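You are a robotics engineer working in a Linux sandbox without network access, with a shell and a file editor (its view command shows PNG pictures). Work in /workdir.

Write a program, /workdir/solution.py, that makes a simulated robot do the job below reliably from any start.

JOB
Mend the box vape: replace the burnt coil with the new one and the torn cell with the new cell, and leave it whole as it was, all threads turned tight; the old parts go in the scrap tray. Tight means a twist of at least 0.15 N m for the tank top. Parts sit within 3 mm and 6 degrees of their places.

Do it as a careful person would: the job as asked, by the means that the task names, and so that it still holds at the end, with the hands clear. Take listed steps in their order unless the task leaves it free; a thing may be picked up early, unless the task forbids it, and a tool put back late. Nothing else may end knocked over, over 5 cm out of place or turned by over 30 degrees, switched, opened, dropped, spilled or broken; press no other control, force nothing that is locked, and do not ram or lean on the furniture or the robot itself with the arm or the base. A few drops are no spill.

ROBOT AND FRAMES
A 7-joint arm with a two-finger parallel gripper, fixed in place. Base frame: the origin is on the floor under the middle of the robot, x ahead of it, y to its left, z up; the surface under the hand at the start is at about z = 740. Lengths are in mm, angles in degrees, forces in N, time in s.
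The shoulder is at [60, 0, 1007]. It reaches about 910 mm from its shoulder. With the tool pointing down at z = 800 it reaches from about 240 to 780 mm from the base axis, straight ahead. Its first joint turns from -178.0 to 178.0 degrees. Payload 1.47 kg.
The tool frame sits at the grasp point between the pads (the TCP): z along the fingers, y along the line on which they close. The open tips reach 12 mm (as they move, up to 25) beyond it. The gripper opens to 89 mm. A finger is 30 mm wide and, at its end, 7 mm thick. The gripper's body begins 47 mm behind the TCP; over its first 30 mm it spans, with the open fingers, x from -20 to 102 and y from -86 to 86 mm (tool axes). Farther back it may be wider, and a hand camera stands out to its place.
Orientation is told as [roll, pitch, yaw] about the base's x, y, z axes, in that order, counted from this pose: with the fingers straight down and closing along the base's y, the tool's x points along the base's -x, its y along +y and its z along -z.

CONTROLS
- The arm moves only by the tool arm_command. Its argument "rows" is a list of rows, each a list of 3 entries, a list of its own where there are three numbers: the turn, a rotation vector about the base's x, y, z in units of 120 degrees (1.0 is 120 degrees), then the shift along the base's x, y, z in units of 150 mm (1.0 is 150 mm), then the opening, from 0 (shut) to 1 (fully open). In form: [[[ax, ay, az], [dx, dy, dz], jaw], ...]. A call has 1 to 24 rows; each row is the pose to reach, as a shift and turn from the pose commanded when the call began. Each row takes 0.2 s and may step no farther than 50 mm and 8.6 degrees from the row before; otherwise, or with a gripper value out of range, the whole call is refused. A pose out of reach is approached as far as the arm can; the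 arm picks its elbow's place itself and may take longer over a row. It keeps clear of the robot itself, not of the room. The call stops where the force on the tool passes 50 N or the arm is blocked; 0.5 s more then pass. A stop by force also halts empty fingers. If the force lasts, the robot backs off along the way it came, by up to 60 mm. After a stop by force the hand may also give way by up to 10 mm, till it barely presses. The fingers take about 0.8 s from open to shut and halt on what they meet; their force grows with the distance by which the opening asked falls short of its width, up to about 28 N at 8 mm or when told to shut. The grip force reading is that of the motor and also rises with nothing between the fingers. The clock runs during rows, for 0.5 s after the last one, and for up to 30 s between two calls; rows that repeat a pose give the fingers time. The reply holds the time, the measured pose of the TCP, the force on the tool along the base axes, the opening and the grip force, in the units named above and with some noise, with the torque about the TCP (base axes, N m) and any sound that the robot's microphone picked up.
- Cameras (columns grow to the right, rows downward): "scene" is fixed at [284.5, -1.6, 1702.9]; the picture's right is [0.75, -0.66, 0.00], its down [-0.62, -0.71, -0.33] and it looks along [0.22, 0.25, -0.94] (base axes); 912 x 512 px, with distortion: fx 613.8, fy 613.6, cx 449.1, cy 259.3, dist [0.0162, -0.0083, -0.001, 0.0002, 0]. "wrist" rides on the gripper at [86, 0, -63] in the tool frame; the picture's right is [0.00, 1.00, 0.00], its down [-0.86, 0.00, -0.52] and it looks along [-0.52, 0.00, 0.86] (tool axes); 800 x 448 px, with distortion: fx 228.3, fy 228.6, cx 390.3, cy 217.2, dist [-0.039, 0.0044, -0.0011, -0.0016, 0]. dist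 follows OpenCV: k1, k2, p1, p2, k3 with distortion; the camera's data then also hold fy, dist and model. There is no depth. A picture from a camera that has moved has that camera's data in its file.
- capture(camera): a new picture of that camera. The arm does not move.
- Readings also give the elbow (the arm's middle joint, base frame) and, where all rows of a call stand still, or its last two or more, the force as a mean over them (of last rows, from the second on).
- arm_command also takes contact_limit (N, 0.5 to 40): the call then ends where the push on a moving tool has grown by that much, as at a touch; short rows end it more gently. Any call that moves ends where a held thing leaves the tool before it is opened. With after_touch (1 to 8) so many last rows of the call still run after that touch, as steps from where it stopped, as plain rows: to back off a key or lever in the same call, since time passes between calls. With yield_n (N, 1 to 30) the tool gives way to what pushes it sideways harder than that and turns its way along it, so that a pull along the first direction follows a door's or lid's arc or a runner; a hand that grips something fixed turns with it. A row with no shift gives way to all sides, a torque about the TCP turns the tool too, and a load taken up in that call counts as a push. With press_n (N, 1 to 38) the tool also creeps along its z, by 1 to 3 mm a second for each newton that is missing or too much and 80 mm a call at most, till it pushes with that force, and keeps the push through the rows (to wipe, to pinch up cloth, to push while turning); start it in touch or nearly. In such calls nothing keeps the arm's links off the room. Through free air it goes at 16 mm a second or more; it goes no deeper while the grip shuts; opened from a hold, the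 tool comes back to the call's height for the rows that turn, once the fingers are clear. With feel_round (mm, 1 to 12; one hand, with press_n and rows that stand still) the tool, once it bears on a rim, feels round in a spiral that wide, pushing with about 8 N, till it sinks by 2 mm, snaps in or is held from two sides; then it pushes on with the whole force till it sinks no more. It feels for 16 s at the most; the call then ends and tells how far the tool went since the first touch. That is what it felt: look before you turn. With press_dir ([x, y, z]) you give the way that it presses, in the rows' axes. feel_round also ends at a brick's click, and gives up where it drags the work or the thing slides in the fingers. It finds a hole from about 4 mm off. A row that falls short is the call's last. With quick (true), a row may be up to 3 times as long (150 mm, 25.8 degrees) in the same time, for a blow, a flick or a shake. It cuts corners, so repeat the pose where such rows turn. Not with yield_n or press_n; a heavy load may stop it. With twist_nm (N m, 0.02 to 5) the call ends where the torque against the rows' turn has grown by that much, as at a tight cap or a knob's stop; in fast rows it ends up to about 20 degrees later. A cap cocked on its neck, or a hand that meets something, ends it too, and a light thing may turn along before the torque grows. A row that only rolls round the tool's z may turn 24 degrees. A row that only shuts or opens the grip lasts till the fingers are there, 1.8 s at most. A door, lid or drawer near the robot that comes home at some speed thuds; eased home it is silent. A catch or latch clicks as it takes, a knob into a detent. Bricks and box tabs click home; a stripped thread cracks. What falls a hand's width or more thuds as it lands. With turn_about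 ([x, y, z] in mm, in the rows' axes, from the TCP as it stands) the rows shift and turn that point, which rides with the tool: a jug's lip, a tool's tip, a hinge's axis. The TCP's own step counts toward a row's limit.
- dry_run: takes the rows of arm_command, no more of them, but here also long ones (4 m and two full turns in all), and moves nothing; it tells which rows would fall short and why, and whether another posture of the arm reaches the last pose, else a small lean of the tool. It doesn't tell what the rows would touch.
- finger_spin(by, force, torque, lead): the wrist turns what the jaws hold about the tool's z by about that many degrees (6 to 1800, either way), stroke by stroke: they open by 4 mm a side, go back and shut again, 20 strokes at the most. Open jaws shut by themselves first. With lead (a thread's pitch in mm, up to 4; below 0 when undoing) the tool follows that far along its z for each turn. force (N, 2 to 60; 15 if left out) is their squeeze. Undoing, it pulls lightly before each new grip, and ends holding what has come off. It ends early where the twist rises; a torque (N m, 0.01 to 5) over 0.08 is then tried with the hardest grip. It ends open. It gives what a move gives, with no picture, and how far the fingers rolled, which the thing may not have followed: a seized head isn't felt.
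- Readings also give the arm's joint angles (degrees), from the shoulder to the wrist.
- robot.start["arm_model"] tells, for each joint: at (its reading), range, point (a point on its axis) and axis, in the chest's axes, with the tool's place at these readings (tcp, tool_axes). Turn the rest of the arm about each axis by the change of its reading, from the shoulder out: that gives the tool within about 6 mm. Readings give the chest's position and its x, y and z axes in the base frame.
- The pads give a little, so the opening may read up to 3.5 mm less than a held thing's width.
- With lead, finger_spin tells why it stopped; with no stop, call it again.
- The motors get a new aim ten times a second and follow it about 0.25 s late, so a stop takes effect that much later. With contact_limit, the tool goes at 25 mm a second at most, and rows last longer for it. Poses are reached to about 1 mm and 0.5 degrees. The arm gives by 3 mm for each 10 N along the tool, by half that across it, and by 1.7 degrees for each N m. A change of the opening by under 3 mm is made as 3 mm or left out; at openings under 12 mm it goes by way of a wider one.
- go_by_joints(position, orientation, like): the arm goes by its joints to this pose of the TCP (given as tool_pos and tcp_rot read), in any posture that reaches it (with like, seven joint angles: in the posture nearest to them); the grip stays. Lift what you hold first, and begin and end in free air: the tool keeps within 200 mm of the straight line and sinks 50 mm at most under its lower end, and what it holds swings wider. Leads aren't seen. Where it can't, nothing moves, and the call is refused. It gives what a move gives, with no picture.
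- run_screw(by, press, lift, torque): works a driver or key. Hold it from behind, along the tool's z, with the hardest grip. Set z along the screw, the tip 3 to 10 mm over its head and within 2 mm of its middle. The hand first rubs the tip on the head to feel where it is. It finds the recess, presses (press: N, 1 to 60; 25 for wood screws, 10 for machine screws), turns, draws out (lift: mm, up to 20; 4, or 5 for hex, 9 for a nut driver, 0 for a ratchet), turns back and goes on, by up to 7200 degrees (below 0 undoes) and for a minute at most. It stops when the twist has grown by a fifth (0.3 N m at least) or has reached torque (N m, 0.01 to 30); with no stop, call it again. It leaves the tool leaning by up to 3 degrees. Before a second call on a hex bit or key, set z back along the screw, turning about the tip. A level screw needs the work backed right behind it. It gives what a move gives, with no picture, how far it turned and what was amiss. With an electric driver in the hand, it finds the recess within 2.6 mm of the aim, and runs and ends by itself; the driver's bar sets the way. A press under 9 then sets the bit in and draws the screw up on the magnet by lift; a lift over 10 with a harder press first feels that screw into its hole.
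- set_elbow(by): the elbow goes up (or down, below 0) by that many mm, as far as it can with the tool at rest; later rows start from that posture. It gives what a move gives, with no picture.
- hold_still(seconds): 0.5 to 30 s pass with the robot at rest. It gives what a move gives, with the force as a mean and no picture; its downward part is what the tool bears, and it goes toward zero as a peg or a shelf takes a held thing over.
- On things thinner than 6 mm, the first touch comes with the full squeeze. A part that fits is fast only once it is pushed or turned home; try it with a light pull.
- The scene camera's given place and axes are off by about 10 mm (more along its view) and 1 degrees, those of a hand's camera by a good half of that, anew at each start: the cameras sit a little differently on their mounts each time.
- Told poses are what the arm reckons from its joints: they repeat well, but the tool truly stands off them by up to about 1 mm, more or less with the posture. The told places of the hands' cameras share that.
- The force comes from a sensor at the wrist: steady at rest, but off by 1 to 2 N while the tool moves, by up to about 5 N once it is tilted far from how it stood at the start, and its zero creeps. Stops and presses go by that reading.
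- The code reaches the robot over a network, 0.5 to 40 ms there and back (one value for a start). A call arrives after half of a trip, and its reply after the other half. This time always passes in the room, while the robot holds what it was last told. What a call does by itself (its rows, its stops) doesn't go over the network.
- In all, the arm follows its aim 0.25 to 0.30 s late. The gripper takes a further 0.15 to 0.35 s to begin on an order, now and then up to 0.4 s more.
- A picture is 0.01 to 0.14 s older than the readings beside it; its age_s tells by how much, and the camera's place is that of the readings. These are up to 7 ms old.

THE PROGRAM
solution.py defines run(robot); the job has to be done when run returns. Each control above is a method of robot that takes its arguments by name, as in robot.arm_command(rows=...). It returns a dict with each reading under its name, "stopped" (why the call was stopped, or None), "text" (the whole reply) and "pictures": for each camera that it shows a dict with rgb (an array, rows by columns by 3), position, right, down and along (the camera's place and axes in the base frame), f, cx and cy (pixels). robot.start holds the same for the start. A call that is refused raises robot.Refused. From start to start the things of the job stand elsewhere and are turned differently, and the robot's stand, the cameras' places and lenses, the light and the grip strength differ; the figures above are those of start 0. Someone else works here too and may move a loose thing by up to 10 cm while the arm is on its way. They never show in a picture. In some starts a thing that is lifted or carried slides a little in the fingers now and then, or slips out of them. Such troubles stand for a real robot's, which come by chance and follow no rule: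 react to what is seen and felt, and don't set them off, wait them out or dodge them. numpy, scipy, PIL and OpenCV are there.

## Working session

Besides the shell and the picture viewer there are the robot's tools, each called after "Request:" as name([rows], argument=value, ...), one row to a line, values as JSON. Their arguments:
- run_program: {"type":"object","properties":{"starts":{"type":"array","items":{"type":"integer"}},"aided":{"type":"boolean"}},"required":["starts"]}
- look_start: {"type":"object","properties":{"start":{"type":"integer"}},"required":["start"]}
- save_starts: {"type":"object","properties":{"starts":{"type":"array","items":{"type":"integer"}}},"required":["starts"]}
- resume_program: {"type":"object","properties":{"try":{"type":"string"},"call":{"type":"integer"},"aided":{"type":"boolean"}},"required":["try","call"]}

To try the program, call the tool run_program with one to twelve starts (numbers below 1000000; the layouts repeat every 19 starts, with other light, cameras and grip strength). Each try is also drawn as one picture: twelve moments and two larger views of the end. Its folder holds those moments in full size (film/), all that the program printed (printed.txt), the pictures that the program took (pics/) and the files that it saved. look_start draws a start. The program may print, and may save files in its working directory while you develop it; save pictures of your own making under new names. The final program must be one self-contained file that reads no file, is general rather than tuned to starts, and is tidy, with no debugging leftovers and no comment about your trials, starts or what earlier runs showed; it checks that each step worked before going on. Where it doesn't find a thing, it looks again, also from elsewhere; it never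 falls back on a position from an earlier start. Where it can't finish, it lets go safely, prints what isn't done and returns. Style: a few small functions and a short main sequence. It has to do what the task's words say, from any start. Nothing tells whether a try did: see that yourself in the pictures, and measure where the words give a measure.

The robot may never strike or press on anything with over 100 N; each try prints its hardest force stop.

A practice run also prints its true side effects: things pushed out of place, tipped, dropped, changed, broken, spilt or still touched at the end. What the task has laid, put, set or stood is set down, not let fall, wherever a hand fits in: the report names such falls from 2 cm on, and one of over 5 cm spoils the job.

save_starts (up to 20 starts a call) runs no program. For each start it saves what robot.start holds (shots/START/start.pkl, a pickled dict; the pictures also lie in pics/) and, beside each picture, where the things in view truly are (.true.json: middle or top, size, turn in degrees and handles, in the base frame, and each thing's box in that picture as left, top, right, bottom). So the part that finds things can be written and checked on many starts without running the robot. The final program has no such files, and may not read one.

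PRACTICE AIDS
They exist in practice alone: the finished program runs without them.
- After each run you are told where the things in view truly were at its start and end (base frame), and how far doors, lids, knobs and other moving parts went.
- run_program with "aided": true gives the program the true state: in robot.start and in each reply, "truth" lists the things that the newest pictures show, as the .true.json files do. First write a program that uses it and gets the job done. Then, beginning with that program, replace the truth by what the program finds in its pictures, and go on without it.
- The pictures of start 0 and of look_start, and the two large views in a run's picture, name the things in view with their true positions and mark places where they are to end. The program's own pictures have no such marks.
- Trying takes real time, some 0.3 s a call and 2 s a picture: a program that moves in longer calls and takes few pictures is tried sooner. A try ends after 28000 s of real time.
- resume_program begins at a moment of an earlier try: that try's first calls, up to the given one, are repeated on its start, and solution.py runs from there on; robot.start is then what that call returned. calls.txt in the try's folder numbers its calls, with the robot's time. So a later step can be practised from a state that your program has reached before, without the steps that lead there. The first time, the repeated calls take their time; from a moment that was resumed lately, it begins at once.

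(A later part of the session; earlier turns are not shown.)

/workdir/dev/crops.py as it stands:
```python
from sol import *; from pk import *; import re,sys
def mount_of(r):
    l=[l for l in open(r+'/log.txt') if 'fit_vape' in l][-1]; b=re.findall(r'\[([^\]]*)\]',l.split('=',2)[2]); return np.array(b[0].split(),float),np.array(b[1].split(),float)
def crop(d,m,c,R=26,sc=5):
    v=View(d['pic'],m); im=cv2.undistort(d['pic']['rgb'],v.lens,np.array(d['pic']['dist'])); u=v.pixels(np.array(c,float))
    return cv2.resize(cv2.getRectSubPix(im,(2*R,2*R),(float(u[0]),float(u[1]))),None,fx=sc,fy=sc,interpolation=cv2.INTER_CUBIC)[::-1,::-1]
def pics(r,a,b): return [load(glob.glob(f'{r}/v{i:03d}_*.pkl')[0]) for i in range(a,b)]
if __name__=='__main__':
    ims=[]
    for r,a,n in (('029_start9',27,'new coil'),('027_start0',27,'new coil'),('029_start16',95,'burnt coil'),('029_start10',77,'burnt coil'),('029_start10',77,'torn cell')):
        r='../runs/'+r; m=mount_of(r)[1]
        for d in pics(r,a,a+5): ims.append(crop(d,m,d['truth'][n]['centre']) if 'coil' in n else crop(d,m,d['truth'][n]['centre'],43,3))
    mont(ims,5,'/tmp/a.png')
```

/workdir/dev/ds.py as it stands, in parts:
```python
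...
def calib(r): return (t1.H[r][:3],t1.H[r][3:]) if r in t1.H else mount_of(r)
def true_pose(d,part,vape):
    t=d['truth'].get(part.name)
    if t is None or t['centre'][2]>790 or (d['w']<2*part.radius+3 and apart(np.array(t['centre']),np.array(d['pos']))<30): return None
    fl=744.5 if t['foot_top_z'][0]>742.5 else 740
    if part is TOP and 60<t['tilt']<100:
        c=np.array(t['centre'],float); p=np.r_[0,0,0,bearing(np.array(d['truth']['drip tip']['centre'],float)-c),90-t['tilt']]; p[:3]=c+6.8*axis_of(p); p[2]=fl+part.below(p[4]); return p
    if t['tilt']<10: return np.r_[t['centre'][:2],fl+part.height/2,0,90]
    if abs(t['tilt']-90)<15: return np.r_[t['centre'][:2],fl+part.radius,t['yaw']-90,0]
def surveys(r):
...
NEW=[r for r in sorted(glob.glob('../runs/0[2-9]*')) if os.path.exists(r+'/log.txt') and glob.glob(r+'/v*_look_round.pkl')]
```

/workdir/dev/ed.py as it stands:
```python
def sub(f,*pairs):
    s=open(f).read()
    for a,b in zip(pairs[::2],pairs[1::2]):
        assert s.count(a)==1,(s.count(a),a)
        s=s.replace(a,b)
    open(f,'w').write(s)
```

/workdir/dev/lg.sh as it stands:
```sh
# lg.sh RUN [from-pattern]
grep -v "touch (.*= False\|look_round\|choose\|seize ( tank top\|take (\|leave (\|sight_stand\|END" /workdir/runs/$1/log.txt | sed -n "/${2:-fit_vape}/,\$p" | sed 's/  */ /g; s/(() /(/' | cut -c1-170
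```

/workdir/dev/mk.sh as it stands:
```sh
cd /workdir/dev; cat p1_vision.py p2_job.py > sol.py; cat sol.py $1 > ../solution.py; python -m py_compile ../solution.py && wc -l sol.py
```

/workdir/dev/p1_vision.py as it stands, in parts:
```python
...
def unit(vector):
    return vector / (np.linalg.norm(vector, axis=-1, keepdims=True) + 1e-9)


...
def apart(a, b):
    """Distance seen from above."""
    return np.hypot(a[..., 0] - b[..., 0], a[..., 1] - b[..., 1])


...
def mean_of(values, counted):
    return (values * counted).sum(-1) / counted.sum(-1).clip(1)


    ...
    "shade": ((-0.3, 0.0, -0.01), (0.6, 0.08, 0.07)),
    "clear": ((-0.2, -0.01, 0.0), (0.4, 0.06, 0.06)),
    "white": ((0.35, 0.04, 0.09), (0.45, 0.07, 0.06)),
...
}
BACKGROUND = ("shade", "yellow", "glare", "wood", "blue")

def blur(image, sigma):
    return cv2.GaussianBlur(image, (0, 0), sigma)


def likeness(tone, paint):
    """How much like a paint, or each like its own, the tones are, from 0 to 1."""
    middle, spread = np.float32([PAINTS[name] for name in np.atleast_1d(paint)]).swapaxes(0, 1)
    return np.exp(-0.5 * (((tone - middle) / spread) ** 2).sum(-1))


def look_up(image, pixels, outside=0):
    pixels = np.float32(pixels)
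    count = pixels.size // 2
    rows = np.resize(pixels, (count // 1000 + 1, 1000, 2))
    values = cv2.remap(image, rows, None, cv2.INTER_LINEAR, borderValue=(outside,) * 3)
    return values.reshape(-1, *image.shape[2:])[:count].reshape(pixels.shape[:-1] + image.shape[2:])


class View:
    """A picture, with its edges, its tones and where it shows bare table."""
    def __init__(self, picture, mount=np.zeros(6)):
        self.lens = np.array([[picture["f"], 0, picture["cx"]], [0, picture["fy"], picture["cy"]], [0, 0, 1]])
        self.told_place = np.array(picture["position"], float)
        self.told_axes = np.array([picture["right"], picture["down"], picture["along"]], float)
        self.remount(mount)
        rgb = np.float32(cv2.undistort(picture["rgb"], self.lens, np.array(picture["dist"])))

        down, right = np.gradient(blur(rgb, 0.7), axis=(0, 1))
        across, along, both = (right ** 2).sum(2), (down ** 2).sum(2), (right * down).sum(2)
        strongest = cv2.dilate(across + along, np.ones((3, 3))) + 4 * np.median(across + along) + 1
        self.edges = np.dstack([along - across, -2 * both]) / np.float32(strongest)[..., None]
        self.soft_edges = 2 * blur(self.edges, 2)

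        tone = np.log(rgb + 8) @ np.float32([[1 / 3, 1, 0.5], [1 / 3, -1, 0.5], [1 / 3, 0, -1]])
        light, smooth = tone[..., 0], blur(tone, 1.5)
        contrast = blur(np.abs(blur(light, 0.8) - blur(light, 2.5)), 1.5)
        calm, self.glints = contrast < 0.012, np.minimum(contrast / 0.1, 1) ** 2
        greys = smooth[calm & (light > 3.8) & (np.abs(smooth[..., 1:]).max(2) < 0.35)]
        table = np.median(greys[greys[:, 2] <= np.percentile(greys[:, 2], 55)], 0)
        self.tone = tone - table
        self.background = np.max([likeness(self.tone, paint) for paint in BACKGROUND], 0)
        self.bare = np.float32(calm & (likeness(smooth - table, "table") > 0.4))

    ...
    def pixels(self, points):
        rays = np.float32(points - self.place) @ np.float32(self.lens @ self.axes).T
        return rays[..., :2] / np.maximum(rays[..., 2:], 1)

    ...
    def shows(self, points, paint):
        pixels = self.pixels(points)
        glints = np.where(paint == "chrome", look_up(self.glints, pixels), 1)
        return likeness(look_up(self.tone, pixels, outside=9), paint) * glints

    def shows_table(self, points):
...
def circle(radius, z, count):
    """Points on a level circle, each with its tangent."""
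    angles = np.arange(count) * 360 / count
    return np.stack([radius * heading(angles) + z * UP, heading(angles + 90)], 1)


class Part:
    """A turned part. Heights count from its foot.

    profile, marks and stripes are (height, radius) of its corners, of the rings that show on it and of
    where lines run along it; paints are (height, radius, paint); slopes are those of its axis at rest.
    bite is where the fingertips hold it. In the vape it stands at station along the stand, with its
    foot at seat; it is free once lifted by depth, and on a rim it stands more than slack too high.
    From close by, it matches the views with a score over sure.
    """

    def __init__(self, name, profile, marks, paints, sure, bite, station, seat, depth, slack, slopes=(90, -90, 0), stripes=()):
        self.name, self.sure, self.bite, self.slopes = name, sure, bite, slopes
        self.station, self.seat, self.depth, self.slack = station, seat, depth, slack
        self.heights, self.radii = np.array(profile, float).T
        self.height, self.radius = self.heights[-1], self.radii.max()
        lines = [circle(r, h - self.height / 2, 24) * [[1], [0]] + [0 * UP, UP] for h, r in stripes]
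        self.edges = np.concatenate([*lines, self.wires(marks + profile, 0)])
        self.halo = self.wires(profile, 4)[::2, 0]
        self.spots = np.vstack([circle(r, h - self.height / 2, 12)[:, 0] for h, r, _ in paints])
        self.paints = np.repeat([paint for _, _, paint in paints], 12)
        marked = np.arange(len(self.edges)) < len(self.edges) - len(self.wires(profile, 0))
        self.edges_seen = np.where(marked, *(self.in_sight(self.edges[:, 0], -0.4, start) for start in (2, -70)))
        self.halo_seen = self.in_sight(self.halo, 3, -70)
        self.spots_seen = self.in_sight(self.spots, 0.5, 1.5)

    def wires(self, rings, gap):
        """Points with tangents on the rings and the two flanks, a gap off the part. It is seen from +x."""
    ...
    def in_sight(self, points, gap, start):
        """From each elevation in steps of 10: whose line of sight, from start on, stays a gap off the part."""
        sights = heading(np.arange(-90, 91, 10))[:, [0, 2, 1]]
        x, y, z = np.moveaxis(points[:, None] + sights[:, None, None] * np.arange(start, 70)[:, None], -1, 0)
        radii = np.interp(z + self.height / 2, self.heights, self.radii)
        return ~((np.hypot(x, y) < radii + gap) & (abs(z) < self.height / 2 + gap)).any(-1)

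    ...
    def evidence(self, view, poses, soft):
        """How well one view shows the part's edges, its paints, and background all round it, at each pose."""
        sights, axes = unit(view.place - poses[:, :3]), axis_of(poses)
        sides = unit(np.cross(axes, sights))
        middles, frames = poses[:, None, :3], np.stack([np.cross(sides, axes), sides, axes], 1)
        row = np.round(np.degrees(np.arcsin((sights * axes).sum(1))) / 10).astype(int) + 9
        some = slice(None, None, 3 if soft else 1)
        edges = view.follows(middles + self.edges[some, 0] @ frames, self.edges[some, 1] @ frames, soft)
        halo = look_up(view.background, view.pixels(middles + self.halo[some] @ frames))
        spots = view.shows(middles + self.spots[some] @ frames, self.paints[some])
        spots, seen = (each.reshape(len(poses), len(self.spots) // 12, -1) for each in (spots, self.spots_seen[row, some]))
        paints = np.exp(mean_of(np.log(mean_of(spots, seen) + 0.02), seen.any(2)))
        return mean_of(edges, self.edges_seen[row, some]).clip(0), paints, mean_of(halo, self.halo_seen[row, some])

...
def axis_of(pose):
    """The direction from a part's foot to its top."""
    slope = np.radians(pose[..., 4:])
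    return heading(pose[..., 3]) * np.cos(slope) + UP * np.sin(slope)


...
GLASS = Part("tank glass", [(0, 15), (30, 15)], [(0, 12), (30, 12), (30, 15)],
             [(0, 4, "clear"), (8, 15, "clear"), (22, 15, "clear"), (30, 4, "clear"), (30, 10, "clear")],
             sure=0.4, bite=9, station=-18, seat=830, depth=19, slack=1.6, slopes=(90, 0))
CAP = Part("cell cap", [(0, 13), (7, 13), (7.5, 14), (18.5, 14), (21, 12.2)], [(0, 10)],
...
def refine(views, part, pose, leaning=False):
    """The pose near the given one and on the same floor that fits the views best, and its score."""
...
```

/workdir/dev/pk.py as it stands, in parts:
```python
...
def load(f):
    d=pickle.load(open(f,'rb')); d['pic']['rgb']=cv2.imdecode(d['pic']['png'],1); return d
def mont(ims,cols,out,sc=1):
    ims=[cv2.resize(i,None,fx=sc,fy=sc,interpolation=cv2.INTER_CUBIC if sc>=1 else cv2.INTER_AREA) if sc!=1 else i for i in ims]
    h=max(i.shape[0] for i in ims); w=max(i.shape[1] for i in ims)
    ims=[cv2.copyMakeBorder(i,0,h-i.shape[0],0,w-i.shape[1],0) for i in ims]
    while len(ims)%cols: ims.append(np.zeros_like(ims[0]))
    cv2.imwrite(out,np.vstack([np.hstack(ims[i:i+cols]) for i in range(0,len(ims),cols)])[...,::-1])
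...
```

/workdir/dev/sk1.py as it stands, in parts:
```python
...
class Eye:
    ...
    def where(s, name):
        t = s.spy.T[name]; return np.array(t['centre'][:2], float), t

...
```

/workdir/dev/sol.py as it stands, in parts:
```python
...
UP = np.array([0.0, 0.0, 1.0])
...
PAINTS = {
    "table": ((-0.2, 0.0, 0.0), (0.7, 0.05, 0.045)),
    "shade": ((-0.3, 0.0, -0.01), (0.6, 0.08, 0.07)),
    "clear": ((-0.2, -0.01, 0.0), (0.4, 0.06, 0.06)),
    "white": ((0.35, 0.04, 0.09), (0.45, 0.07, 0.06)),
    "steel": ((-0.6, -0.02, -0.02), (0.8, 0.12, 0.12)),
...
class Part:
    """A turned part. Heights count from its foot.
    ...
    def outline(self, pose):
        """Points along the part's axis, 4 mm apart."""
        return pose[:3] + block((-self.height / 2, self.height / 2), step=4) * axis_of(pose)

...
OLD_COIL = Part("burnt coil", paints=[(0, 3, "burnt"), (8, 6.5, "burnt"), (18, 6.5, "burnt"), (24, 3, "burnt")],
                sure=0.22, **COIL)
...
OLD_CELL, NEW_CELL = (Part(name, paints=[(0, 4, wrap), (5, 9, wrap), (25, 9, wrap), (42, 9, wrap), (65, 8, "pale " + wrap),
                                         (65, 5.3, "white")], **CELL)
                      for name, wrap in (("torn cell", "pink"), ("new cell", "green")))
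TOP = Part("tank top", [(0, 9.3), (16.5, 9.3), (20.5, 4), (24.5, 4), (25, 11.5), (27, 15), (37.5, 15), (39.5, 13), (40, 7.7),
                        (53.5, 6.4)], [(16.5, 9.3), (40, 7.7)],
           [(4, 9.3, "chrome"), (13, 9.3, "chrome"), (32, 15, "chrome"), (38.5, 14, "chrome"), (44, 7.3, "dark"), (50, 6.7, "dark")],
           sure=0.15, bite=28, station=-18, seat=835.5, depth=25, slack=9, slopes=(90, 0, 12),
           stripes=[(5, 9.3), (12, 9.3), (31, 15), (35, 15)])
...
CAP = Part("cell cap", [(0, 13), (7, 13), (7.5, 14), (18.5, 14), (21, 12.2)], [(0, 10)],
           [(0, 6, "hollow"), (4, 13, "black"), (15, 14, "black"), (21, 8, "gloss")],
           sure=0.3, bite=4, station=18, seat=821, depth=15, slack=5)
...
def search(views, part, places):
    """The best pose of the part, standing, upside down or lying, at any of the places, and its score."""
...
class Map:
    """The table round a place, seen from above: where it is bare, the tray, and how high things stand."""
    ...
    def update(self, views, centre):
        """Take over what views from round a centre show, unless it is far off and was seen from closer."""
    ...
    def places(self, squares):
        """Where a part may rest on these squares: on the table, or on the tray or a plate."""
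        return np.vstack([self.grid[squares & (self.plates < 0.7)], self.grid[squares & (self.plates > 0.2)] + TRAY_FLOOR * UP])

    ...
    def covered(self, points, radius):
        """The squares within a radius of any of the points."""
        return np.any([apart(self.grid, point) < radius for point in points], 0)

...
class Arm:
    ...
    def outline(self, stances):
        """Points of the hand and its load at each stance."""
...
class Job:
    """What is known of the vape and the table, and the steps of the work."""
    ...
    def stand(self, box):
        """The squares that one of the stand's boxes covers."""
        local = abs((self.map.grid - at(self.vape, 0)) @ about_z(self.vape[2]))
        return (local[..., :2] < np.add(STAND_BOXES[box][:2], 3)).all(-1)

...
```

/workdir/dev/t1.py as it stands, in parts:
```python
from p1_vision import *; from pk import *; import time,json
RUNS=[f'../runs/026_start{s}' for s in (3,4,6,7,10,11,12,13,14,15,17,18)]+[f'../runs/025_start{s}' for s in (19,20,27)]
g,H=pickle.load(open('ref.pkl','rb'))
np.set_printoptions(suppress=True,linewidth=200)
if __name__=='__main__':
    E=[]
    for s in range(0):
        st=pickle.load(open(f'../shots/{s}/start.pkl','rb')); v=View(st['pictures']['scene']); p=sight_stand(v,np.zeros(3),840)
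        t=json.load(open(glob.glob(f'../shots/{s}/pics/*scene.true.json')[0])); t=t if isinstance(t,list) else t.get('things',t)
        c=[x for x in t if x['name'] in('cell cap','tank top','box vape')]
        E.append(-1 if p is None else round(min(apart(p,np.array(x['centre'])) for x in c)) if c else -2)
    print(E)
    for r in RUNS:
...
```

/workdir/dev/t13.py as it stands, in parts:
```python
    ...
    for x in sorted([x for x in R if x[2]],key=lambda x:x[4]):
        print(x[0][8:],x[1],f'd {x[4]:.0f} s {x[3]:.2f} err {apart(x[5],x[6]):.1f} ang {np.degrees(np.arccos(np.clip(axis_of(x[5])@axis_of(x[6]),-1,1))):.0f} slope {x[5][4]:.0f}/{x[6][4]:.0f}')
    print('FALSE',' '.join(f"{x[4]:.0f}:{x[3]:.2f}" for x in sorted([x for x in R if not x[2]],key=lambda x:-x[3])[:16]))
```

View /tmp/a.png

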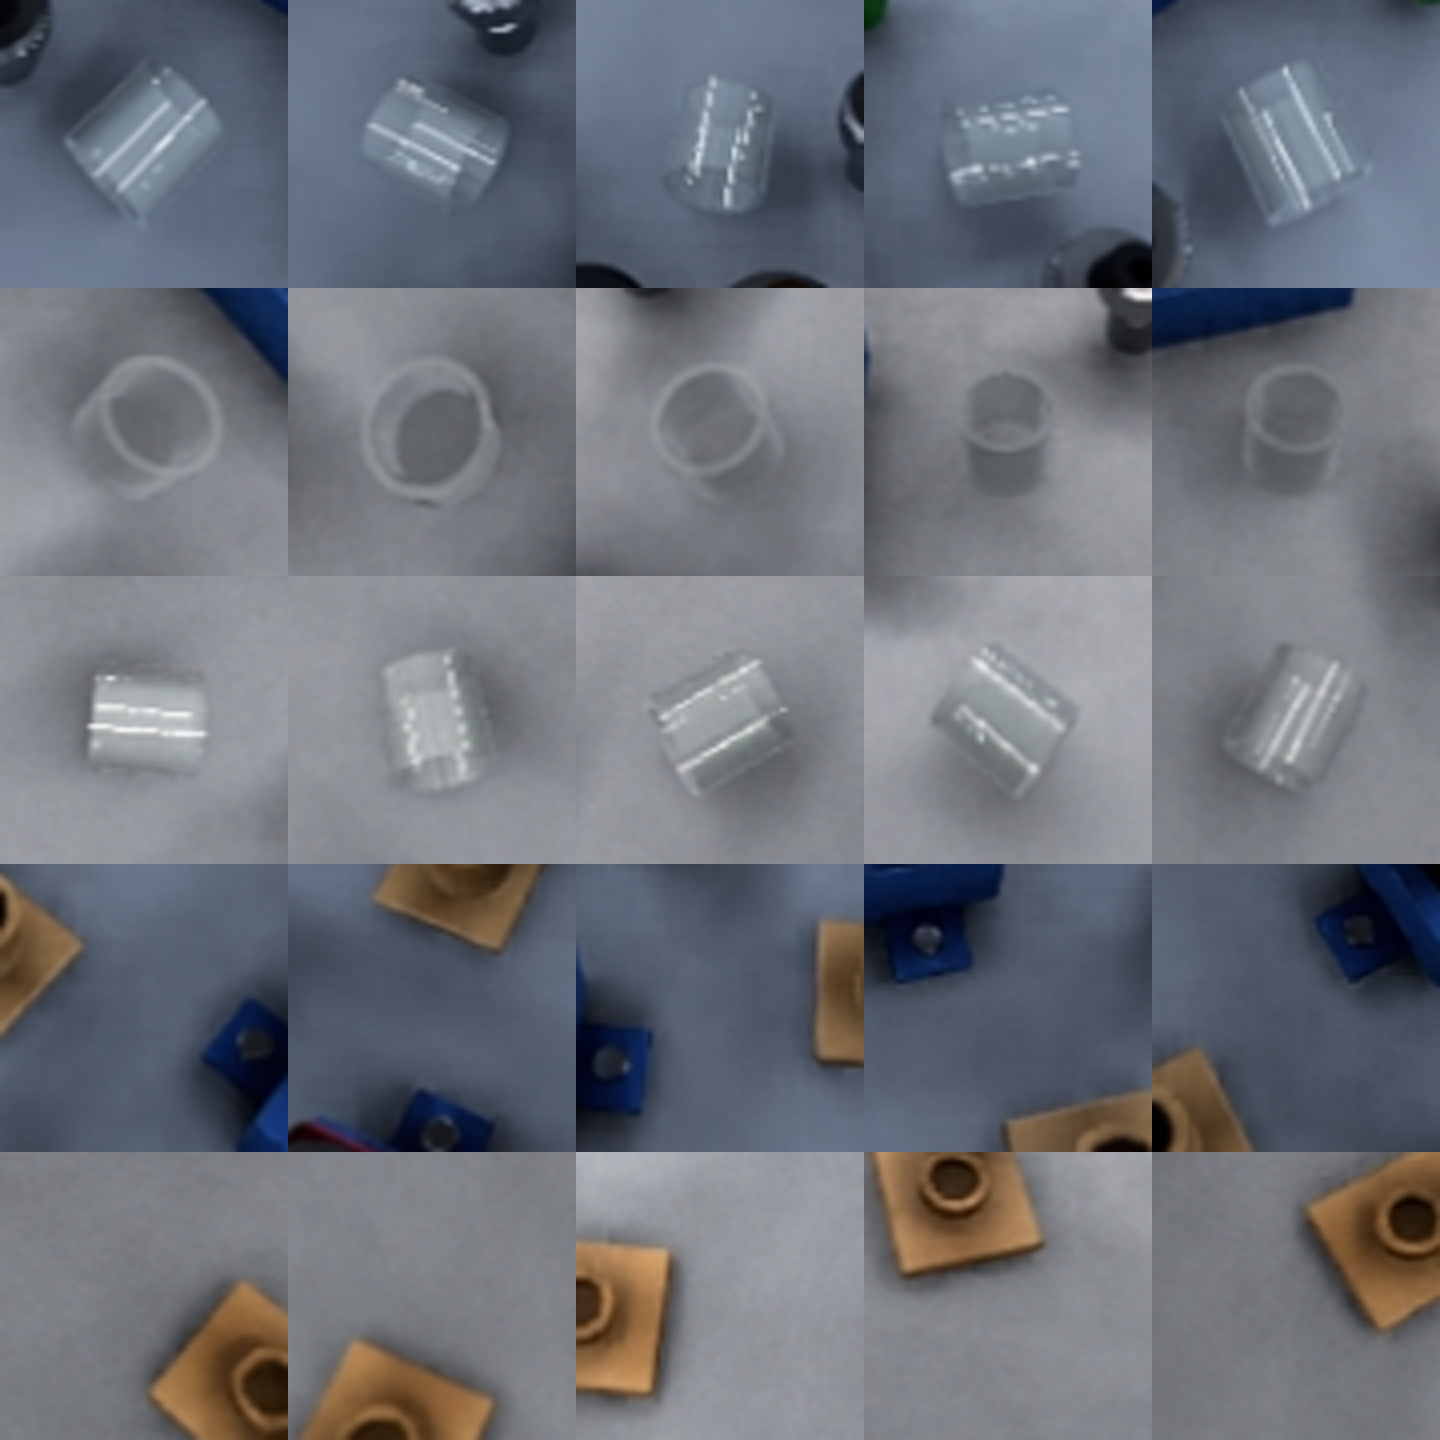

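```bash
cd /workdir/dev; python - <<'EOF'
from ed import sub
sub('p1_vision.py','''        contrast = blur(np.abs(blur(light, 0.8) - blur(light, 2.5)), 1.5)
        calm, self.glints = contrast < 0.012, np.minimum(contrast / 0.1, 1) ** 2
''','''        self.contrast = blur(np.abs(blur(light, 0.8) - blur(light, 2.5)), 1.5)
        calm = self.contrast < 0.012
''','''        glints = np.where(paint == "chrome", look_up(self.glints, pixels), 1)
        return likeness(look_up(self.tone, pixels, outside=9), paint) * glints
''','''        glints = look_up(self.contrast, pixels) / [GLINTS.get(name, 1e-6) for name in np.atleast_1d(paint)]
        return likeness(look_up(self.tone, pixels, outside=9), paint) * np.minimum(glints, 1) ** 2
''','''BACKGROUND = (''','''GLINTS = {"chrome": 0.1, "rim": 0.025}  # the contrast that these show
BACKGROUND = (''')
sub('ds.py',"if t['tilt']<10:","if t['tilt']<10 or (part is GLASS and t['tilt']>170):")
EOF
sh mk.sh; cat > t18.py <<'EOF'
from ds import *
import multiprocessing as mp
cv2.setNumThreads(1)
part=GLASS
RINGS=[(30,13.5),(0,13.5),(8,15),(22,15),(30,6)]
def one(job):
    r,fs=job; vape,m=calib(r); D=[load(f) for f in fs]; V=[View(d['pic'],m) for d in D]; p=true_pose(D[-1],part,vape); out=[]
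    if p[4]==90: p=refine(V,part,p)[0]
    for v in V:
        s=unit(v.place-p[:3]); ax=axis_of(p); sd=unit(np.cross(ax,s)); F=np.array([np.cross(sd,ax),sd,ax]); row=int(round(np.degrees(np.arcsin(s@ax))/10))+9; o=[]
        for h,rr in RINGS:
            P=circle(rr,h-15,24)[:,0]; P=P[part.in_sight(P,0.5,1.5)[row]]
            if not len(P): o.append([np.nan]*4); continue
            px=v.pixels(p[:3]+P@F); o.append([*np.median(look_up(v.tone,px),0),np.median(look_up(v.contrast,px))])
        px=v.pixels(p[:3]+part.halo[part.halo_seen[row]]@F); o.append([*np.median(look_up(v.tone,px),0),np.median(look_up(v.contrast,px))])
        out.append(o)
    return p[4],np.array(out),np.median(V[0].contrast[V[0].bare>0])
if __name__=='__main__':
    jobs=[]
    for r in NEW:
        if r[8:11]<'035': continue
        seen=set()
        for fs in surveys(r):
            d=pickle.load(open(fs[-1],'rb')); tp=true_pose(d,part,None)
            if tp is None or apart(tp,np.array(d['pos']))>70: continue
            key=tuple(tp[:2]//5)
            if key not in seen: seen.add(key); jobs.append((r,fs))
    R=mp.Pool(2).map(one,jobs,1); np.set_printoptions(suppress=True,precision=3,linewidth=200)
    print('table contrast',np.percentile([x[2] for x in R],[0,50,100]))
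    for sl in (90,0):
        A=np.concatenate([x[1] for x in R if x[0]==sl]); print('slope',sl,len(A))
        for k,n in enumerate(RINGS+['halo']): print(n,*[np.nanpercentile(A[:,k,c],[5,50,95]) for c in range(4)])
EOF
time python t18.py
```

```text
1070 sol.py
table contrast [0.002 0.003 0.007]
slope 90 175
(30, 13.5) [-0.134  0.027  0.174] [-0.019 -0.012 -0.002] [-0.006  0.009  0.025] [0.019 0.034 0.057]
(0, 13.5) [nan nan nan] [nan nan nan] [nan nan nan] [nan nan nan]
(8, 15) [-0.295 -0.133 -0.013] [-0.033 -0.015  0.001] [-0.029 -0.005  0.014] [0.007 0.013 0.029]
(22, 15) [-0.354 -0.195 -0.064] [-0.038 -0.018 -0.004] [-0.028 -0.004  0.022] [0.013 0.029 0.044]
(30, 6) [-0.363 -0.208 -0.037] [-0.027 -0.013 -0.003] [-0.031 -0.007  0.009] [0.011 0.016 0.026]
halo [-0.288 -0.064  0.177] [-0.014 -0.004  0.005] [-0.023 -0.005  0.008] [0.005 0.01  0.025]
slope 0 25
(30, 13.5) [-0.114 -0.081  0.037] [-0.022 -0.021 -0.008] [-0.003 -0.     0.018] [0.028 0.032 0.036]
(0, 13.5) [-0.059  0.007  0.031] [-0.019 -0.013 -0.008] [0.    0.011 0.016] [0.027 0.035 0.039]
(8, 15) [-0.032  0.133  0.221] [-0.023 -0.014  0.002] [0.011 0.025 0.048] [0.019 0.032 0.048]
(22, 15) [-0.059  0.133  0.215] [-0.027 -0.015  0.003] [0.012 0.025 0.042] [0.013 0.032 0.044]
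(30, 6) [-0.058  0.093  0.161] [-0.009 -0.003  0.007] [0.014 0.023 0.042] [0.033 0.037 0.056]
halo [-0.154 -0.039  0.064] [-0.012 -0.002  0.003] [-0.02  -0.006  0.003] [0.005 0.007 0.009]
numpy/lib/_nanfunctions_impl.py:1406: RuntimeWarning: All-NaN slice encountered
  return _nanquantile_unchecked(

real	0m14.707s
user	0m27.174s
sys	0m1.064s
```

```bash
cd /workdir/dev; python - <<'EOF'
from ed import sub
sub('p1_vision.py','''             [(0, 4, "clear"), (8, 15, "clear"), (22, 15, "clear"), (30, 4, "clear"), (30, 10, "clear")],
             sure=0.4, bite=9, station=-18, seat=830, depth=19, slack=1.6, slopes=(90, 0))''',
'''             [(0, 13.5, "glass"), (17, 15, "glass"), (30, 13.5, "glass")],
             sure=0.4, bite=9, station=-18, seat=830, depth=19, slack=1.6, slopes=(90, 0), stripes=[(10, 15), (20, 15)])''',
'"clear": ((-0.2, -0.01, 0.0), (0.4, 0.06, 0.06))','"glass": ((0.0, -0.015, 0.01), (0.45, 0.05, 0.06))','"rim": 0.025','"glass": 0.025')
sub('t13.py',"np.clip(axis_of(x[5])@axis_of(x[6]),-1,1)","np.clip((abs if part is GLASS else float)(axis_of(x[5])@axis_of(x[6])),-1,1)")
EOF
sh mk.sh; time python t13.py "tank glass" L 038;  time python t13.py "tank glass" S 038_start1 038_start9
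```

```text
1070 sol.py
13
038_start9 v072 d 3 s 0.37 err 0.5 ang 2 slope 0/0
038_start10 v062 d 4 s 0.31 err 2.8 ang 0 slope 0/0
038_start9 v084 d 4 s 0.40 err 0.4 ang 1 slope 0/0
038_start8 v017 d 44 s 0.40 err 1.0 ang 0 slope 0/0
038_start9 v056 d 57 s 0.41 err 3.1 ang 1 slope 0/0
038_start8 v034 d 78 s 0.38 err 1.2 ang 1 slope 0/0
038_start11 v062 d 87 s 0.31 err 1.3 ang 0 slope 0/0
038_start11 v068 d 99 s 0.32 err 1.5 ang 3 slope 0/0
038_start10 v072 d 159 s 0.19 err 3.8 ang 0 slope 0/0
038_start11 v096 d 174 s 0.32 err 0.7 ang 3 slope 0/0
038_start10 v067 d 182 s 0.41 err 2.2 ang 1 slope 0/0
038_start9 v107 d 203 s 0.35 err 3.2 ang 9 slope 0/0
038_start9 v089 d 229 s 0.35 err 1.0 ang 3 slope 0/0
FALSE 351:0.24 119:0.21 131:0.21 244:0.20 80:0.18 226:0.18 180:0.18 352:0.18 105:0.17 235:0.16 94:0.15 79:0.10 301:0.08
15
038_start10 v044 d 3 s 0.51 err 0.2 ang 0 slope 90/90
038_start11 v056 d 3 s 0.47 err 0.8 ang 0 slope 90/90
038_start1 v084 d 4 s 0.28 err 3.3 ang 0 slope 90/90
038_start9 v050 d 4 s 0.63 err 0.9 ang 0 slope 90/90
038_start10 v056 d 62 s 0.56 err 0.9 ang 0 slope 90/90
038_start9 v017 d 107 s 0.51 err 1.0 ang 0 slope 90/90
038_start9 v027 d 123 s 0.56 err 0.8 ang 0 slope 90/90
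038_start11 v017 d 134 s 0.38 err 0.4 ang 0 slope 90/90
038_start11 v022 d 134 s 0.37 err 0.6 ang 0 slope 90/90
038_start1 v017 d 136 s 0.24 err 4.6 ang 0 slope 90/90
038_start10 v028 d 142 s 0.39 err 0.2 ang 0 slope 90/90
038_start9 v044 d 201 s 0.28 err 1.3 ang 0 slope 90/90
038_start1 v032 d 221 s 0.17 err 1.4 ang 90 slope 0/90
038_start11 v027 d 223 s 0.14 err 5.8 ang 90 slope 0/90
038_start1 v027 d 295 s 0.22 err 2.9 ang 0 slope 90/90
FALSE 344:0.24 159:0.23 132:0.23 113:0.21 306:0.21 3:0.20 91:0.20 132:0.20 121:0.18 22:0.16 102:0.16 101:0.15 100:0.13 265:0.09 299:0.07
real	0m22.547s
user	0m40.110s
sys	0m0.446s

real	0m24.920s
user	0m46.569s
sys	0m0.404s
```

```bash
cd /workdir/dev; cat > hv.py <<'EOF'
# harness: compare variants of a part's model
from ds import *
import sol, multiprocessing as mp
cv2.setNumThreads(1); np.set_printoptions(suppress=True,precision=2,linewidth=200)
VAR={}; PART=[None]
def one(job):
    r,fs=job; part=PART[0]; vape,m=calib(r); D=[load(f) for f in fs]; V=[View(d['pic'],m) for d in D]; c=np.mean([d['pos'] for d in D],0)
    J=Job.__new__(Job); J.vape=vape; J.map=M=Map(vape); M.update(V,c); out=[]
    wanted=~(M.bare|M.tray_floor|M.wide|J.stand(0))&M.covered([c],350)&(apart(M.grid,0*UP)<830)
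    tp=true_pose(D[-1],part,vape); near=M.covered(part.outline(tp),part.radius+8)
    for o in (TOP,GLASS,CAP,OLD_COIL,OLD_CELL):
        q=true_pose(D[-1],o,vape)
        if o is not part and q is not None: wanted&=~M.covered(o.outline(q),o.radius)
    for k,P in VAR.items():
        p,s=search(V,P,M.places(wanted&near|M.covered([c],16)&near))
        if p is not None: out.append((k,r[8:],os.path.basename(fs[0])[:4],True,s,apart(tp,c),p,tp))
        p,s=search(V,P,M.places(wanted&~near))
        if p is not None and apart(p,tp)>part.radius+6: out.append((k,r[8:],os.path.basename(fs[0])[:4],False,s,apart(p,c),p,tp))
    return out
def jobs_for(part,n,pref='0'):
    J={0:[],1:[],2:[],3:[]}
    for r in NEW:
        if r[8:]<pref: continue
        seen=set()
        for fs in surveys(r):
            d=pickle.load(open(fs[-1],'rb')); tp=true_pose(d,part,None)
            if tp is None: continue
            dist=apart(tp,np.array(d['pos'])); key=(tuple((tp[:2]//5)),dist>70)
            if key not in seen and dist<300: seen.add(key); J[2*int(tp[4]==90)+int(dist>70)].append((r,fs))
    rs=np.random.default_rng(0)
    return sum(([v[i] for i in rs.permutation(len(v))[:m]] for v,m in zip(J.values(),n)),[])
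def ang(x): return np.degrees(np.arccos(np.clip((abs if PART[0] is GLASS else float)(axis_of(x[6])@axis_of(x[7])),-1,1)))
def main(part,n=(10,6,12,6),pref='0'):
    PART[0]=part; R=sum(mp.Pool(2).map(one,jobs_for(part,n,pref),1),[]); pickle.dump(R,open('/tmp/Rh.pkl','wb'))
    for k in VAR:
        print('==',k)
        for st in (0,1):
            for far in (0,1):
                X=sorted([x for x in R if x[0]==k and x[3] and (x[7][4]==90)==st and (x[5]>70)==far],key=lambda x:x[4])
                print('  ','LS'[st],['near','far '][far],' '.join(f"{x[4]*100:.0f}"+(f"/{apart(x[6],x[7]):.1f}" if apart(x[6],x[7])>2+3*far else '')+(f"<{ang(x):.0f}" if ang(x)>4+20*far else '') for x in X))
        print('   false',' '.join(f"{x[4]*100:.0f}@{x[5]:.0f}" for x in sorted([x for x in R if x[0]==k and not x[3]],key=lambda x:-x[4])[:10]))
EOF
cat > h1.py <<'EOF'
from hv import *
def G(marks,paints,stripes=()): return Part("tank glass",[(0,15),(30,15)],marks,paints,sure=.3,bite=9,station=0,seat=0,depth=0,slack=0,slopes=(90,0),stripes=stripes)
PAINTS['g2']=((0.0,-0.015,0.01),(0.35,0.035,0.045)); GLINTS['g2']=0.025
PAINTS['g3']=((-0.1,-0.015,0.0),(0.4,0.035,0.045)); GLINTS['g3']=0.014
M=[(0,12),(30,12),(30,15)]; P=[(0,13.5,'glass'),(17,15,'glass'),(30,13.5,'glass')]; S=[(10,15),(20,15)]
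P2=[(0,13.5,'g2'),(8,15,'g3'),(22,15,'g3'),(30,13.5,'g2'),(30,7,'g3'),(0,7,'g3')]
VAR.update(a=G(M,P,S),b=G(M,P),c=G(M,P2),d=G(M,P2,[(15,15)]))
main(GLASS,pref='035')
EOF
time python h1.py
```

```text
== a
   L near 31/2.8 37 40 40 41/3.1
   L far  31 32 35 38 41
   S near 36 37 38 38 41 46 48 48 53 56 63
   S far  18 24 28/5.3 39 39 42 51
   false 27@101 24@351 23@33 23@302 21@119 21@151 20@244 19@157 19@123 18@226
== b
   L near 33/8.7<79 37<90 40/3.2 40 40
   L far  29 31 33 34 41
   S near 36 39 39 39 42 44/3.3 48 49 49 58 64
   S far  18 24 28 39 40 40 53
   false 33@111 27@351 26@110 25@306 25@33 24@119 23@205 23@151 22@251 22@244
== c
   L near 23/19.9<80 26/8.4<79 32/5.9<83 38/2.9 40/2.9
   L far  22/21.2<88 30 32 35 38
   S near 34 37 40 40 45 48 49 51 55 60 68
   S far  22 31 39 39 40 53 57
   false 23@320 23@323 22@59 20@32 19@215 18@237 18@146 17@149 17@118 17@60
== d
   L near 23/19.9<80 25/4.2 33<6 39/3.0 42/3.1
   L far  23/21.2<88 24/5.5<82 31 35 38
   S near 34 37 40 40 44 48 48 51 54 59 67
   S far  21 31 38 38 40 52 56
   false 22@320 22@59 21@324 20@32 20@231 18@146 18@216 17@8 17@152 16@118
real	2m20.955s
user	4m37.951s
sys	0m0.341s
```

```bash
cd /workdir/dev; python - <<'EOF'
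from ed import sub
sub('p1_vision.py','''        marked = np.arange(len(self.edges)) < len(self.edges) - len(self.wires(profile, 0))
''','''        self.striped = np.arange(len(self.edges)) < 24 * len(stripes)
        marked = np.arange(len(self.edges)) < len(self.edges) - len(self.wires(profile, 0))
''','''        return mean_of(edges, self.edges_seen[row, some]).clip(0), paints,''','''        showing = self.edges_seen[row, some] & ~(self.striped[some] & (poses[:, 4:] > 45))
        return mean_of(edges, showing).clip(0), paints,''','where lines run along it;','where lines run along it as it lies;')
EOF
sh mk.sh; cat > h1.py <<'EOF'
from hv import *
def G(marks,paints,stripes=()): return Part("tank glass",[(0,15),(30,15)],marks,paints,sure=.3,bite=9,station=0,seat=0,depth=0,slack=0,slopes=(90,0),stripes=stripes)
PAINTS['g2']=((0.05,-0.015,0.01),(0.5,0.035,0.05)); GLINTS['g2']=0.025
PAINTS['g3']=((0.0,-0.015,0.01),(0.55,0.035,0.05)); GLINTS['g3']=0.016
PAINTS['g4']=((0.0,-0.015,0.01),(0.55,0.035,0.05)); GLINTS['g4']=0.02
M=[(0,12),(30,12),(30,15)];  S=[(10,15),(20,15)]; S3=[(6,15),(15,15),(24,15)]
P2=[(0,13.5,'g2'),(8,15,'g3'),(22,15,'g3'),(30,13.5,'g2'),(30,7,'g3'),(0,7,'g3')]
P3=[(0,13.5,'g4'),(8,15,'g4'),(22,15,'g4'),(30,13.5,'g4'),(30,9,'g4'),(0,9,'g4')]
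VAR.update(e=G(M,P2,S),f=G(M,P2,S3),g=G(M,P3,S),h=G(M+[(0,15)],P3,S3))
main(GLASS,pref='035')
EOF
time python h1.py
```

```text
1072 sol.py
== e
   L near 30/4.1 41 43 44/2.9 47/3.1
   L far  35 35 36 38 41
   S near 30 37 37 40 41 44 46 47 52 57 67
   S far  22 30 37 37 38 50 55
   false 21@32 20@323 20@230 20@337 19@59 18@320 17@89 16@150 15@71 15@153
== f
   L near 31/4.2 41 43 44/3.0 47/3.1
   L far  35 36 36 39 41
   S near 30 37 37 40 41 44 46 47 52 57 67
   S far  22 30 37 37 38 50 55
   false 21@347 21@32 21@335 19@323 18@148 18@59 17@338 16@91 16@146 16@53
== g
   L near 38 42 43/3.0 43 44/2.9
   L far  33 33 35 40 40
   S near 32 33/6.5 37 40 41 42 45 46 53 54 63
   S far  22 33 36 38 38 50 56
   false 21@37 20@352 18@223 18@59 17@84 17@91 16@85 16@150 15@4 15@146
== h
   L near 31/3.0 41 42 43/2.8 43/2.9
   L far  33 33 34 38 40
   S near 32 34/5.9 37 40 41 43 45 46 53 54 63
   S far  22 32 33 37 39 49 55
   false 22@32 19@347 18@220 16@91 16@4 16@149 15@60 15@146 15@174 14@337
real	2m46.829s
user	5m28.187s
sys	0m0.478s
```

```bash
cd /workdir/dev; python - <<'EOF'
from ed import sub
sub('p1_vision.py','''             [(0, 13.5, "glass"), (17, 15, "glass"), (30, 13.5, "glass")],
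             sure=0.4,''','''             [(0, 7, "glass"), (0, 13.5, "rim"), (8, 15, "glass"), (22, 15, "glass"), (30, 13.5, "rim"), (30, 7, "glass")],
             sure=0.26,''','''"glass": ((0.0, -0.015, 0.01), (0.45, 0.05, 0.06)),''','''"glass": ((0.0, -0.015, 0.01), (0.55, 0.035, 0.05)),
    "rim": ((0.05, -0.015, 0.01), (0.5, 0.035, 0.05)),''','"glass": 0.025','"glass": 0.016, "rim": 0.025')
EOF
sh mk.sh; for s in 2 6 7; do echo == $s; sh lg.sh 038_start$s "bring ( new coil" | grep -v "spot_for\|>> put" | cut -c1-160 | head -24; done
```

```text
1073 sol.py
== 2
#108 t=180.2 v22 >> bring ( new coil seat)
#120 t=199.2 v27 search (new coil [80]) = ([608.8 137.7 750.5 238.9 0. ] 0.05) err [ -8.2 -149.3 -1.5] tilt 0
#120 t=199.2 v27 search (new coil [2673]) = ([617.2 287.2 752. 0. 90. ] 0.48) err [0.2 0.2 0. ] tilt 0
#130 t=215.9 v32 search (new coil [59]) = ([617.3 287.5 752. 0. 90. ] 0.37) err [0.3 0.5 0. ] tilt 0
#131 t=219.1 v32 grasp_for ( new coil [617.3 287.5 752. 0. 90. ]) = [617.3 287.5 775.5 0. 0. 205. ] 
#133 t=228.5 v32 MOVED new coil [617.0, 287.0, 752.0] -> [628.0, 190.0, 747.0] tilt 90 yaw -41.0 7.0 w 26.8 tcp [616.8 287.6 798.8]
#134 t=228.5 v33 refine (new coil [617.3 287.5 752. 0. 90. ]) = ([614. 289.5 752. 0. 90. ] 0.06) err [-14. 99.5 5. ] tilt 90
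#134 t=228.5 v33 pick ( new coil) = False 
#146 t=248.6 v38 search (new coil [56]) = ([598.1 242. 746.5 314.4 0. ] 0.05) err [-29.9 52. -0.5] tilt 90
#146 t=248.6 v38 search (new coil [2174]) = ([628.6 188.8 746.5 272.5 0. ] 0.25) err [ 0.6 -1.2 -0.5] tilt 90
#156 t=264.8 v43 search (new coil [161]) = ([627.9 190. 746.5 279.5 0. ] 0.26) err [-0.1 -0. -0.5] tilt 90
#157 t=268.4 v43 grasp_for ( new coil [627.9 190. 746.5 279.5 0. ]) = [634.3 191. 769.2 0. -15. 189.5] 
#160 t=278.1 v43 touch ( 791.03) = True [634.7 191.2 805.2] +14.2
#160 t=278.1 v43 pick ( new coil) = False 
#172 t=297.7 v48 search (new coil [166]) = ([627.7 191. 746.5 278.8 0. ] 0.27) err [-0.3 1. -0.5] tilt 90
#173 t=301.4 v48 grasp_for ( new coil [627.7 191. 746.5 278.8 0. ]) = [642.7 193.4 769.2 0. -15. 188.8] 
#176 t=310.2 v48 touch ( 791.03) = True [643.3 194. 820.2] +29.2
#176 t=310.2 v48 pick ( new coil) = False 
#188 t=329.6 v53 search (new coil [152]) = ([627.9 190.3 746.5 282.9 0. ] 0.25) err [-0.1 0.3 -0.5] tilt 90
#189 t=332.8 v53 grasp_for ( new coil [627.9 190.3 746.5 282.9 0. ]) = [625.7 189.8 769.2 0. -15. 192.9] 
#193 t=343.7 v54 refine (new coil [627.9 190.3 746.5 282.9 0. ]) = ([628.1 190.3 746.5 276.7 0. ] 0.21) err [ 0.1 0.3 -0.5] tilt 90
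#193 t=343.7 v54 refine (new coil [627.9 190.3 746.5 462.9 0. ]) = ([629. 189.5 746.5 442.8 0. ] 0.04) err [ 1. -0.5 -0.5] tilt 90
#194 t=345.1 v54 touch ( 769.23) = True [625.4 190.1 787.8] +18.6
#195 t=345.8 v54 pick ( new coil) = False 
== 6
#109 t=187.6 v22 >> bring ( new coil seat)
#121 t=205.8 v27 search (new coil [26]) = ([528.1 67. 746.5 75.9 0. ] 0.04) err [ 73.1 -102. -5.5] tilt 0
#121 t=205.8 v27 search (new coil [2271]) = ([455.8 169.4 752. 0. 90. ] 0.44) err [0.8 0.4 0. ] tilt 0
#131 t=222.5 v32 search (new coil [51]) = ([454.7 168.8 752. 0. 90. ] 0.38) err [-0.3 -0.2 0. ] tilt 0
#132 t=226.0 v32 grasp_for ( new coil [454.7 168.8 752. 0. 90. ]) = [454.7 168.8 775.5 0. 0. 60.4] 
#134 t=232.4 v32 MOVED new coil [455.0, 169.0, 752.0] -> [494.0, 232.0, 752.0] tilt 0 yaw -2.0 -2.0 w 27.2 tcp [455.1 169.4 799.2]
#135 t=232.4 v33 refine (new coil [454.7 168.8 752. 0. 90. ]) = ([452.8 161.9 752. 0. 90. ] 0.04) err [-41.2 -70.1 0. ] tilt 0
#135 t=232.4 v33 pick ( new coil) = False 
#147 t=249.7 v38 search (new coil [52]) = ([458.2 162.2 746.5 217.8 0. ] 0.03) err [-35.8 -69.8 -5.5] tilt 0
#147 t=249.7 v38 search (new coil [1814]) = ([494.3 231.9 752. 0. 90. ] 0.48) err [ 0.3 -0.1 0. ] tilt 0
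#157 t=265.7 v43 search (new coil [275]) = ([494.8 231.7 752. 0. 90. ] 0.35) err [ 0.8 -0.3 0. ] tilt 0
#158 t=269.3 v43 grasp_for ( new coil [494.8 231.7 752. 0. 90. ]) = [494.8 231.7 775.5 0. 0. 185.1] 
#161 t=278.1 v44 refine (new coil [494.8 231.7 752. 0. 90. ]) = ([495.5 231.6 752. 0. 90. ] 0.25) err [ 1.5 -0.4 0. ] tilt 0
#163 t=282.4 v44 seize ( new coil [494.8 231.7 752. 0. 90. ]) = True w 12.8 [-0.4 0. 23.8]
#163 t=282.4 v44 pick ( new coil) = True 
#163 t=282.4 v44 >> seat ( new coil)
#165 t=286.6 v44 DROP ('new coil', 'seat') [544. 140. 858. -0. -0. 123.]
#178 t=306.1 v49 search (new coil [152]) = ([548.3 175.6 746.5 184.8 0. ] 0.06) err [-27.7 -53.4 -0.5] tilt 90
#178 t=306.1 v49 search (new coil [2069]) = ([573.9 226.8 752. 0. 90. ] 0.22) err [-2.1 -2.2 5. ] tilt 90
#188 t=322.1 v54 search (new coil [405]) = ([576. 228.9 746.5 206.2 0. ] 0.31) err [-0. -0.1 -0.5] tilt 90
#189 t=325.7 v54 grasp_for ( new coil [576. 228.9 746.5 206.2 0. ]) = [576. 228.9 766.2 0. 0. 116.2] 
#192 t=334.2 v54 touch ( 788.00) = True [576.1 228.8 790.1] +2.1
#192 t=334.2 v54 pick ( new coil) = False 
#204 t=351.8 v59 search (new coil [385]) = ([575.7 228.8 746.5 208.3 0. ] 0.33) err [-0.3 -0.2 -0.5] tilt 90
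== 7
#112 t=202.9 v22 >> bring ( new coil seat)
#124 t=220.2 v27 search (new coil [99]) = ([608.6 38.5 746.5 231.7 0. ] 0.04) err [ 214.6 -105.5 -5.5] tilt 0
#124 t=220.2 v27 search (new coil [2051]) = ([394.2 143.2 752. 0. 90. ] 0.38) err [ 0.2 -0.8 0. ] tilt 0
#134 t=237.6 v32 search (new coil [140]) = ([394.3 144.2 752. 0. 90. ] 0.35) err [0.3 0.2 0. ] tilt 0
#135 t=241.1 v32 grasp_for ( new coil [394.3 144.2 752. 0. 90. ]) = [394.3 144.2 775.5 0. 0. 350.1] 
#138 t=247.4 v33 refine (new coil [394.3 144.2 752. 0. 90. ]) = ([394.4 144. 752. 0. 90. ] 0.36) err [ 0.4 -0. 0. ] tilt 0
#140 t=251.9 v33 seize ( new coil [394.3 144.2 752. 0. 90. ]) = True w 12.9 [ 0.1 0. 24. ]
#140 t=251.9 v33 pick ( new coil) = True 
#140 t=251.9 v33 >> seat ( new coil)
#142 t=255.9 v33 DROP ('new coil', 'seat') [452. 127. 818. -0. 0. 265.]
#148 t=263.7 v33 MOVED burnt coil [482.0, 90.0, 756.0] -> [521.0, 56.0, 756.0] tilt 0 yaw 166.0 169.0 w 88.8 tcp [470.7 95.1 929.9]
#156 t=275.8 v38 search (new coil [211]) = ([444.5 122.2 752. 0. 90. ] 0.10) err [-6.5 -1.8 -5. ] tilt 39
#156 t=275.8 v38 refine (new coil [444.5 122.2 752. 0. 90. ]) = ([448.2 123.3 753.3 3.6 106.1] 0.19) err [-2.8 -0.7 -3.7] tilt 39
#157 t=279.6 v38 grasp_for ( new coil [448.2 123.3 753.3 3.6 106.1]) = [442.3 123. 768.6 0. 11. 183.6] 
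#160 t=288.3 v39 refine (new coil [448.2 123.3 753.3 3.6 106.1]) = ([446.1 123.1 753.3 3.5 106.1] 0.08) err [-4.9 -0.9 -3.7] tilt 39
#160 t=288.3 v39 pick ( new coil) = False 
#169 t=305.1 v42 >> swing_to ( [484.2 124.7 0. ] 252.91)
#175 t=314.4 v44 search (new coil [250]) = ([431.5 160.2 750.5 79. 0. ] 0.05) err [-19.5 36.2 -6.5] tilt 39
#175 t=314.4 v44 search (new coil [1942]) = ([723.5 147.7 746.5 54.5 0. ] 0.10) err [272.5 23.7 -10.5] tilt 39
#185 t=332.0 v49 search (new coil [55]) = ([728.1 142.1 746.5 82.4 0. ] 0.14) err [277.1 18.1 -10.5] tilt 39
#185 t=332.0 v49 refine (new coil [728.1 142.1 746.5 82.4 0. ]) = ([729.8 136.5 753.5 100.8 61. ] 0.17) err [278.8 12.5 -3.5] tilt 39
#186 t=335.9 v49 grasp_for ( new coil [729.8 136.5 753.5 100.8 61. ]) = [709.9 132.7 770.4 0. 30. 190.8] 
#189 t=344.9 v50 refine (new coil [729.8 136.5 753.5 100.8 61. ]) = ([733. 133.6 753.5 85.9 61. ] 0.10) err [282. 9.6 -3.5] tilt 39
#189 t=344.9 v50 pick ( new coil) = False 
```

```bash
cd /workdir/dev; sh lg.sh 038_start2 "#195" | grep "grasp_for\|touch\|seize" | cut -c1-160 | head -24; echo; sh lg.sh 038_start6 "#192" | grep "grasp_for\|touch\|seize" | cut -c1-160 | head -24; python - <<'EOF'
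from crops import *
ims=[d['pic']['rgb'] for d in pics('../runs/038_start2',38,42)]+[d['pic']['rgb'] for d in pics('../runs/038_start6',50,52)]
mont(ims,2,'/tmp/a.png')
EOF
```

```text
#208 t=368.8 v59 grasp_for ( new coil [628.8 188.6 746.5 275.3 0. ]) = [637.8 189.4 766.2 0. 0. 185.3] 
#225 t=403.0 v65 grasp_for ( new coil [627.7 190.5 746.5 279.3 0. ]) = [634.1 191.6 769.2 0. -15. 189.3] 
#228 t=413.3 v65 touch ( 791.03) = True [633.7 191.2 802.6] +11.6
#241 t=436.4 v70 grasp_for ( new coil [628. 190.2 746.5 278.9 0. ]) = [629.9 178.2 769.7 0. -19. 98.9] 
#245 t=449.5 v70 touch ( 791.52) = True [629.8 177.3 808.6] +17.1
#258 t=470.6 v75 grasp_for ( new coil [628.8 189.4 746.5 273.4 0. ]) = [626.6 189.3 769.2 0. -15. 183.4] 
#263 t=483.0 v76 touch ( 769.23) = True [626.6 190. 789.3] +20.1
#277 t=506.3 v81 grasp_for ( new coil [627.9 190.3 746.5 281.4 0. ]) = [621.6 189.1 769.2 0. 15. 191.4] 
#282 t=519.6 v82 touch ( 769.23) = True [622.1 189.3 776.4] +7.2
#296 t=543.5 v87 grasp_for ( new coil [628.5 188.1 746.5 275.1 0. ]) = [643.6 189.4 769.2 0. -15. 185.1] 
#298 t=551.7 v87 touch ( 791.03) = True [643.9 189.4 819.6] +28.6

#192 t=334.2 v54 touch ( 788.00) = True [576.1 228.8 790.1] +2.1
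#205 t=355.4 v59 grasp_for ( new coil [575.7 228.8 746.5 208.3 0. ]) = [575.7 228.8 766.2 0. 0. 298.3] 
#208 t=363.8 v59 touch ( 788.00) = True [575.2 228.9 789.3] +1.3
#221 t=384.9 v64 grasp_for ( new coil [575.9 229. 746.5 206.7 0. ]) = [578.8 223.2 769.2 0. -15. 116.7] 
#226 t=395.2 v65 touch ( 769.23) = True [579. 223.4 783.5] +14.3
#240 t=417.1 v70 grasp_for ( new coil [577.3 228.8 750.5 201.1 0. ]) = [579.6 222.7 773.2 0. 15. 291.1] 
#245 t=427.4 v71 touch ( 773.23) = True [580. 222.9 783.3] +10.1
#259 t=449.4 v76 grasp_for ( new coil [576.8 228.9 750.5 202.4 0. ]) = [580.2 220.6 770.2 0. 0. 112.4] 
#263 t=458.7 v77 touch ( 770.20) = True [580.8 220.8 783.4] +13.2
#277 t=480.8 v82 grasp_for ( new coil [576.9 229. 750.5 204.4 0. ]) = [580.6 220.8 770.2 0. 0. 294.4] 
#282 t=490.6 v83 touch ( 770.20) = True [580.5 221. 782.8] +12.6
#296 t=512.8 v88 grasp_for ( new coil [575.1 229.3 746.5 214.3 0. ]) = [566.5 223.4 769.2 0. 15. 214.3] 
#301 t=526.5 v89 touch ( 769.23) = True [566.9 223.5 772.9] +3.7
#315 t=550.8 v94 grasp_for ( new coil [577.4 229. 750.5 201.9 0. ]) = [575. 235. 773.2 0. 15. 111.9] 
#319 t=560.4 v95 touch ( 773.23) = True [575.7 234.9 783.3] +10.1
```

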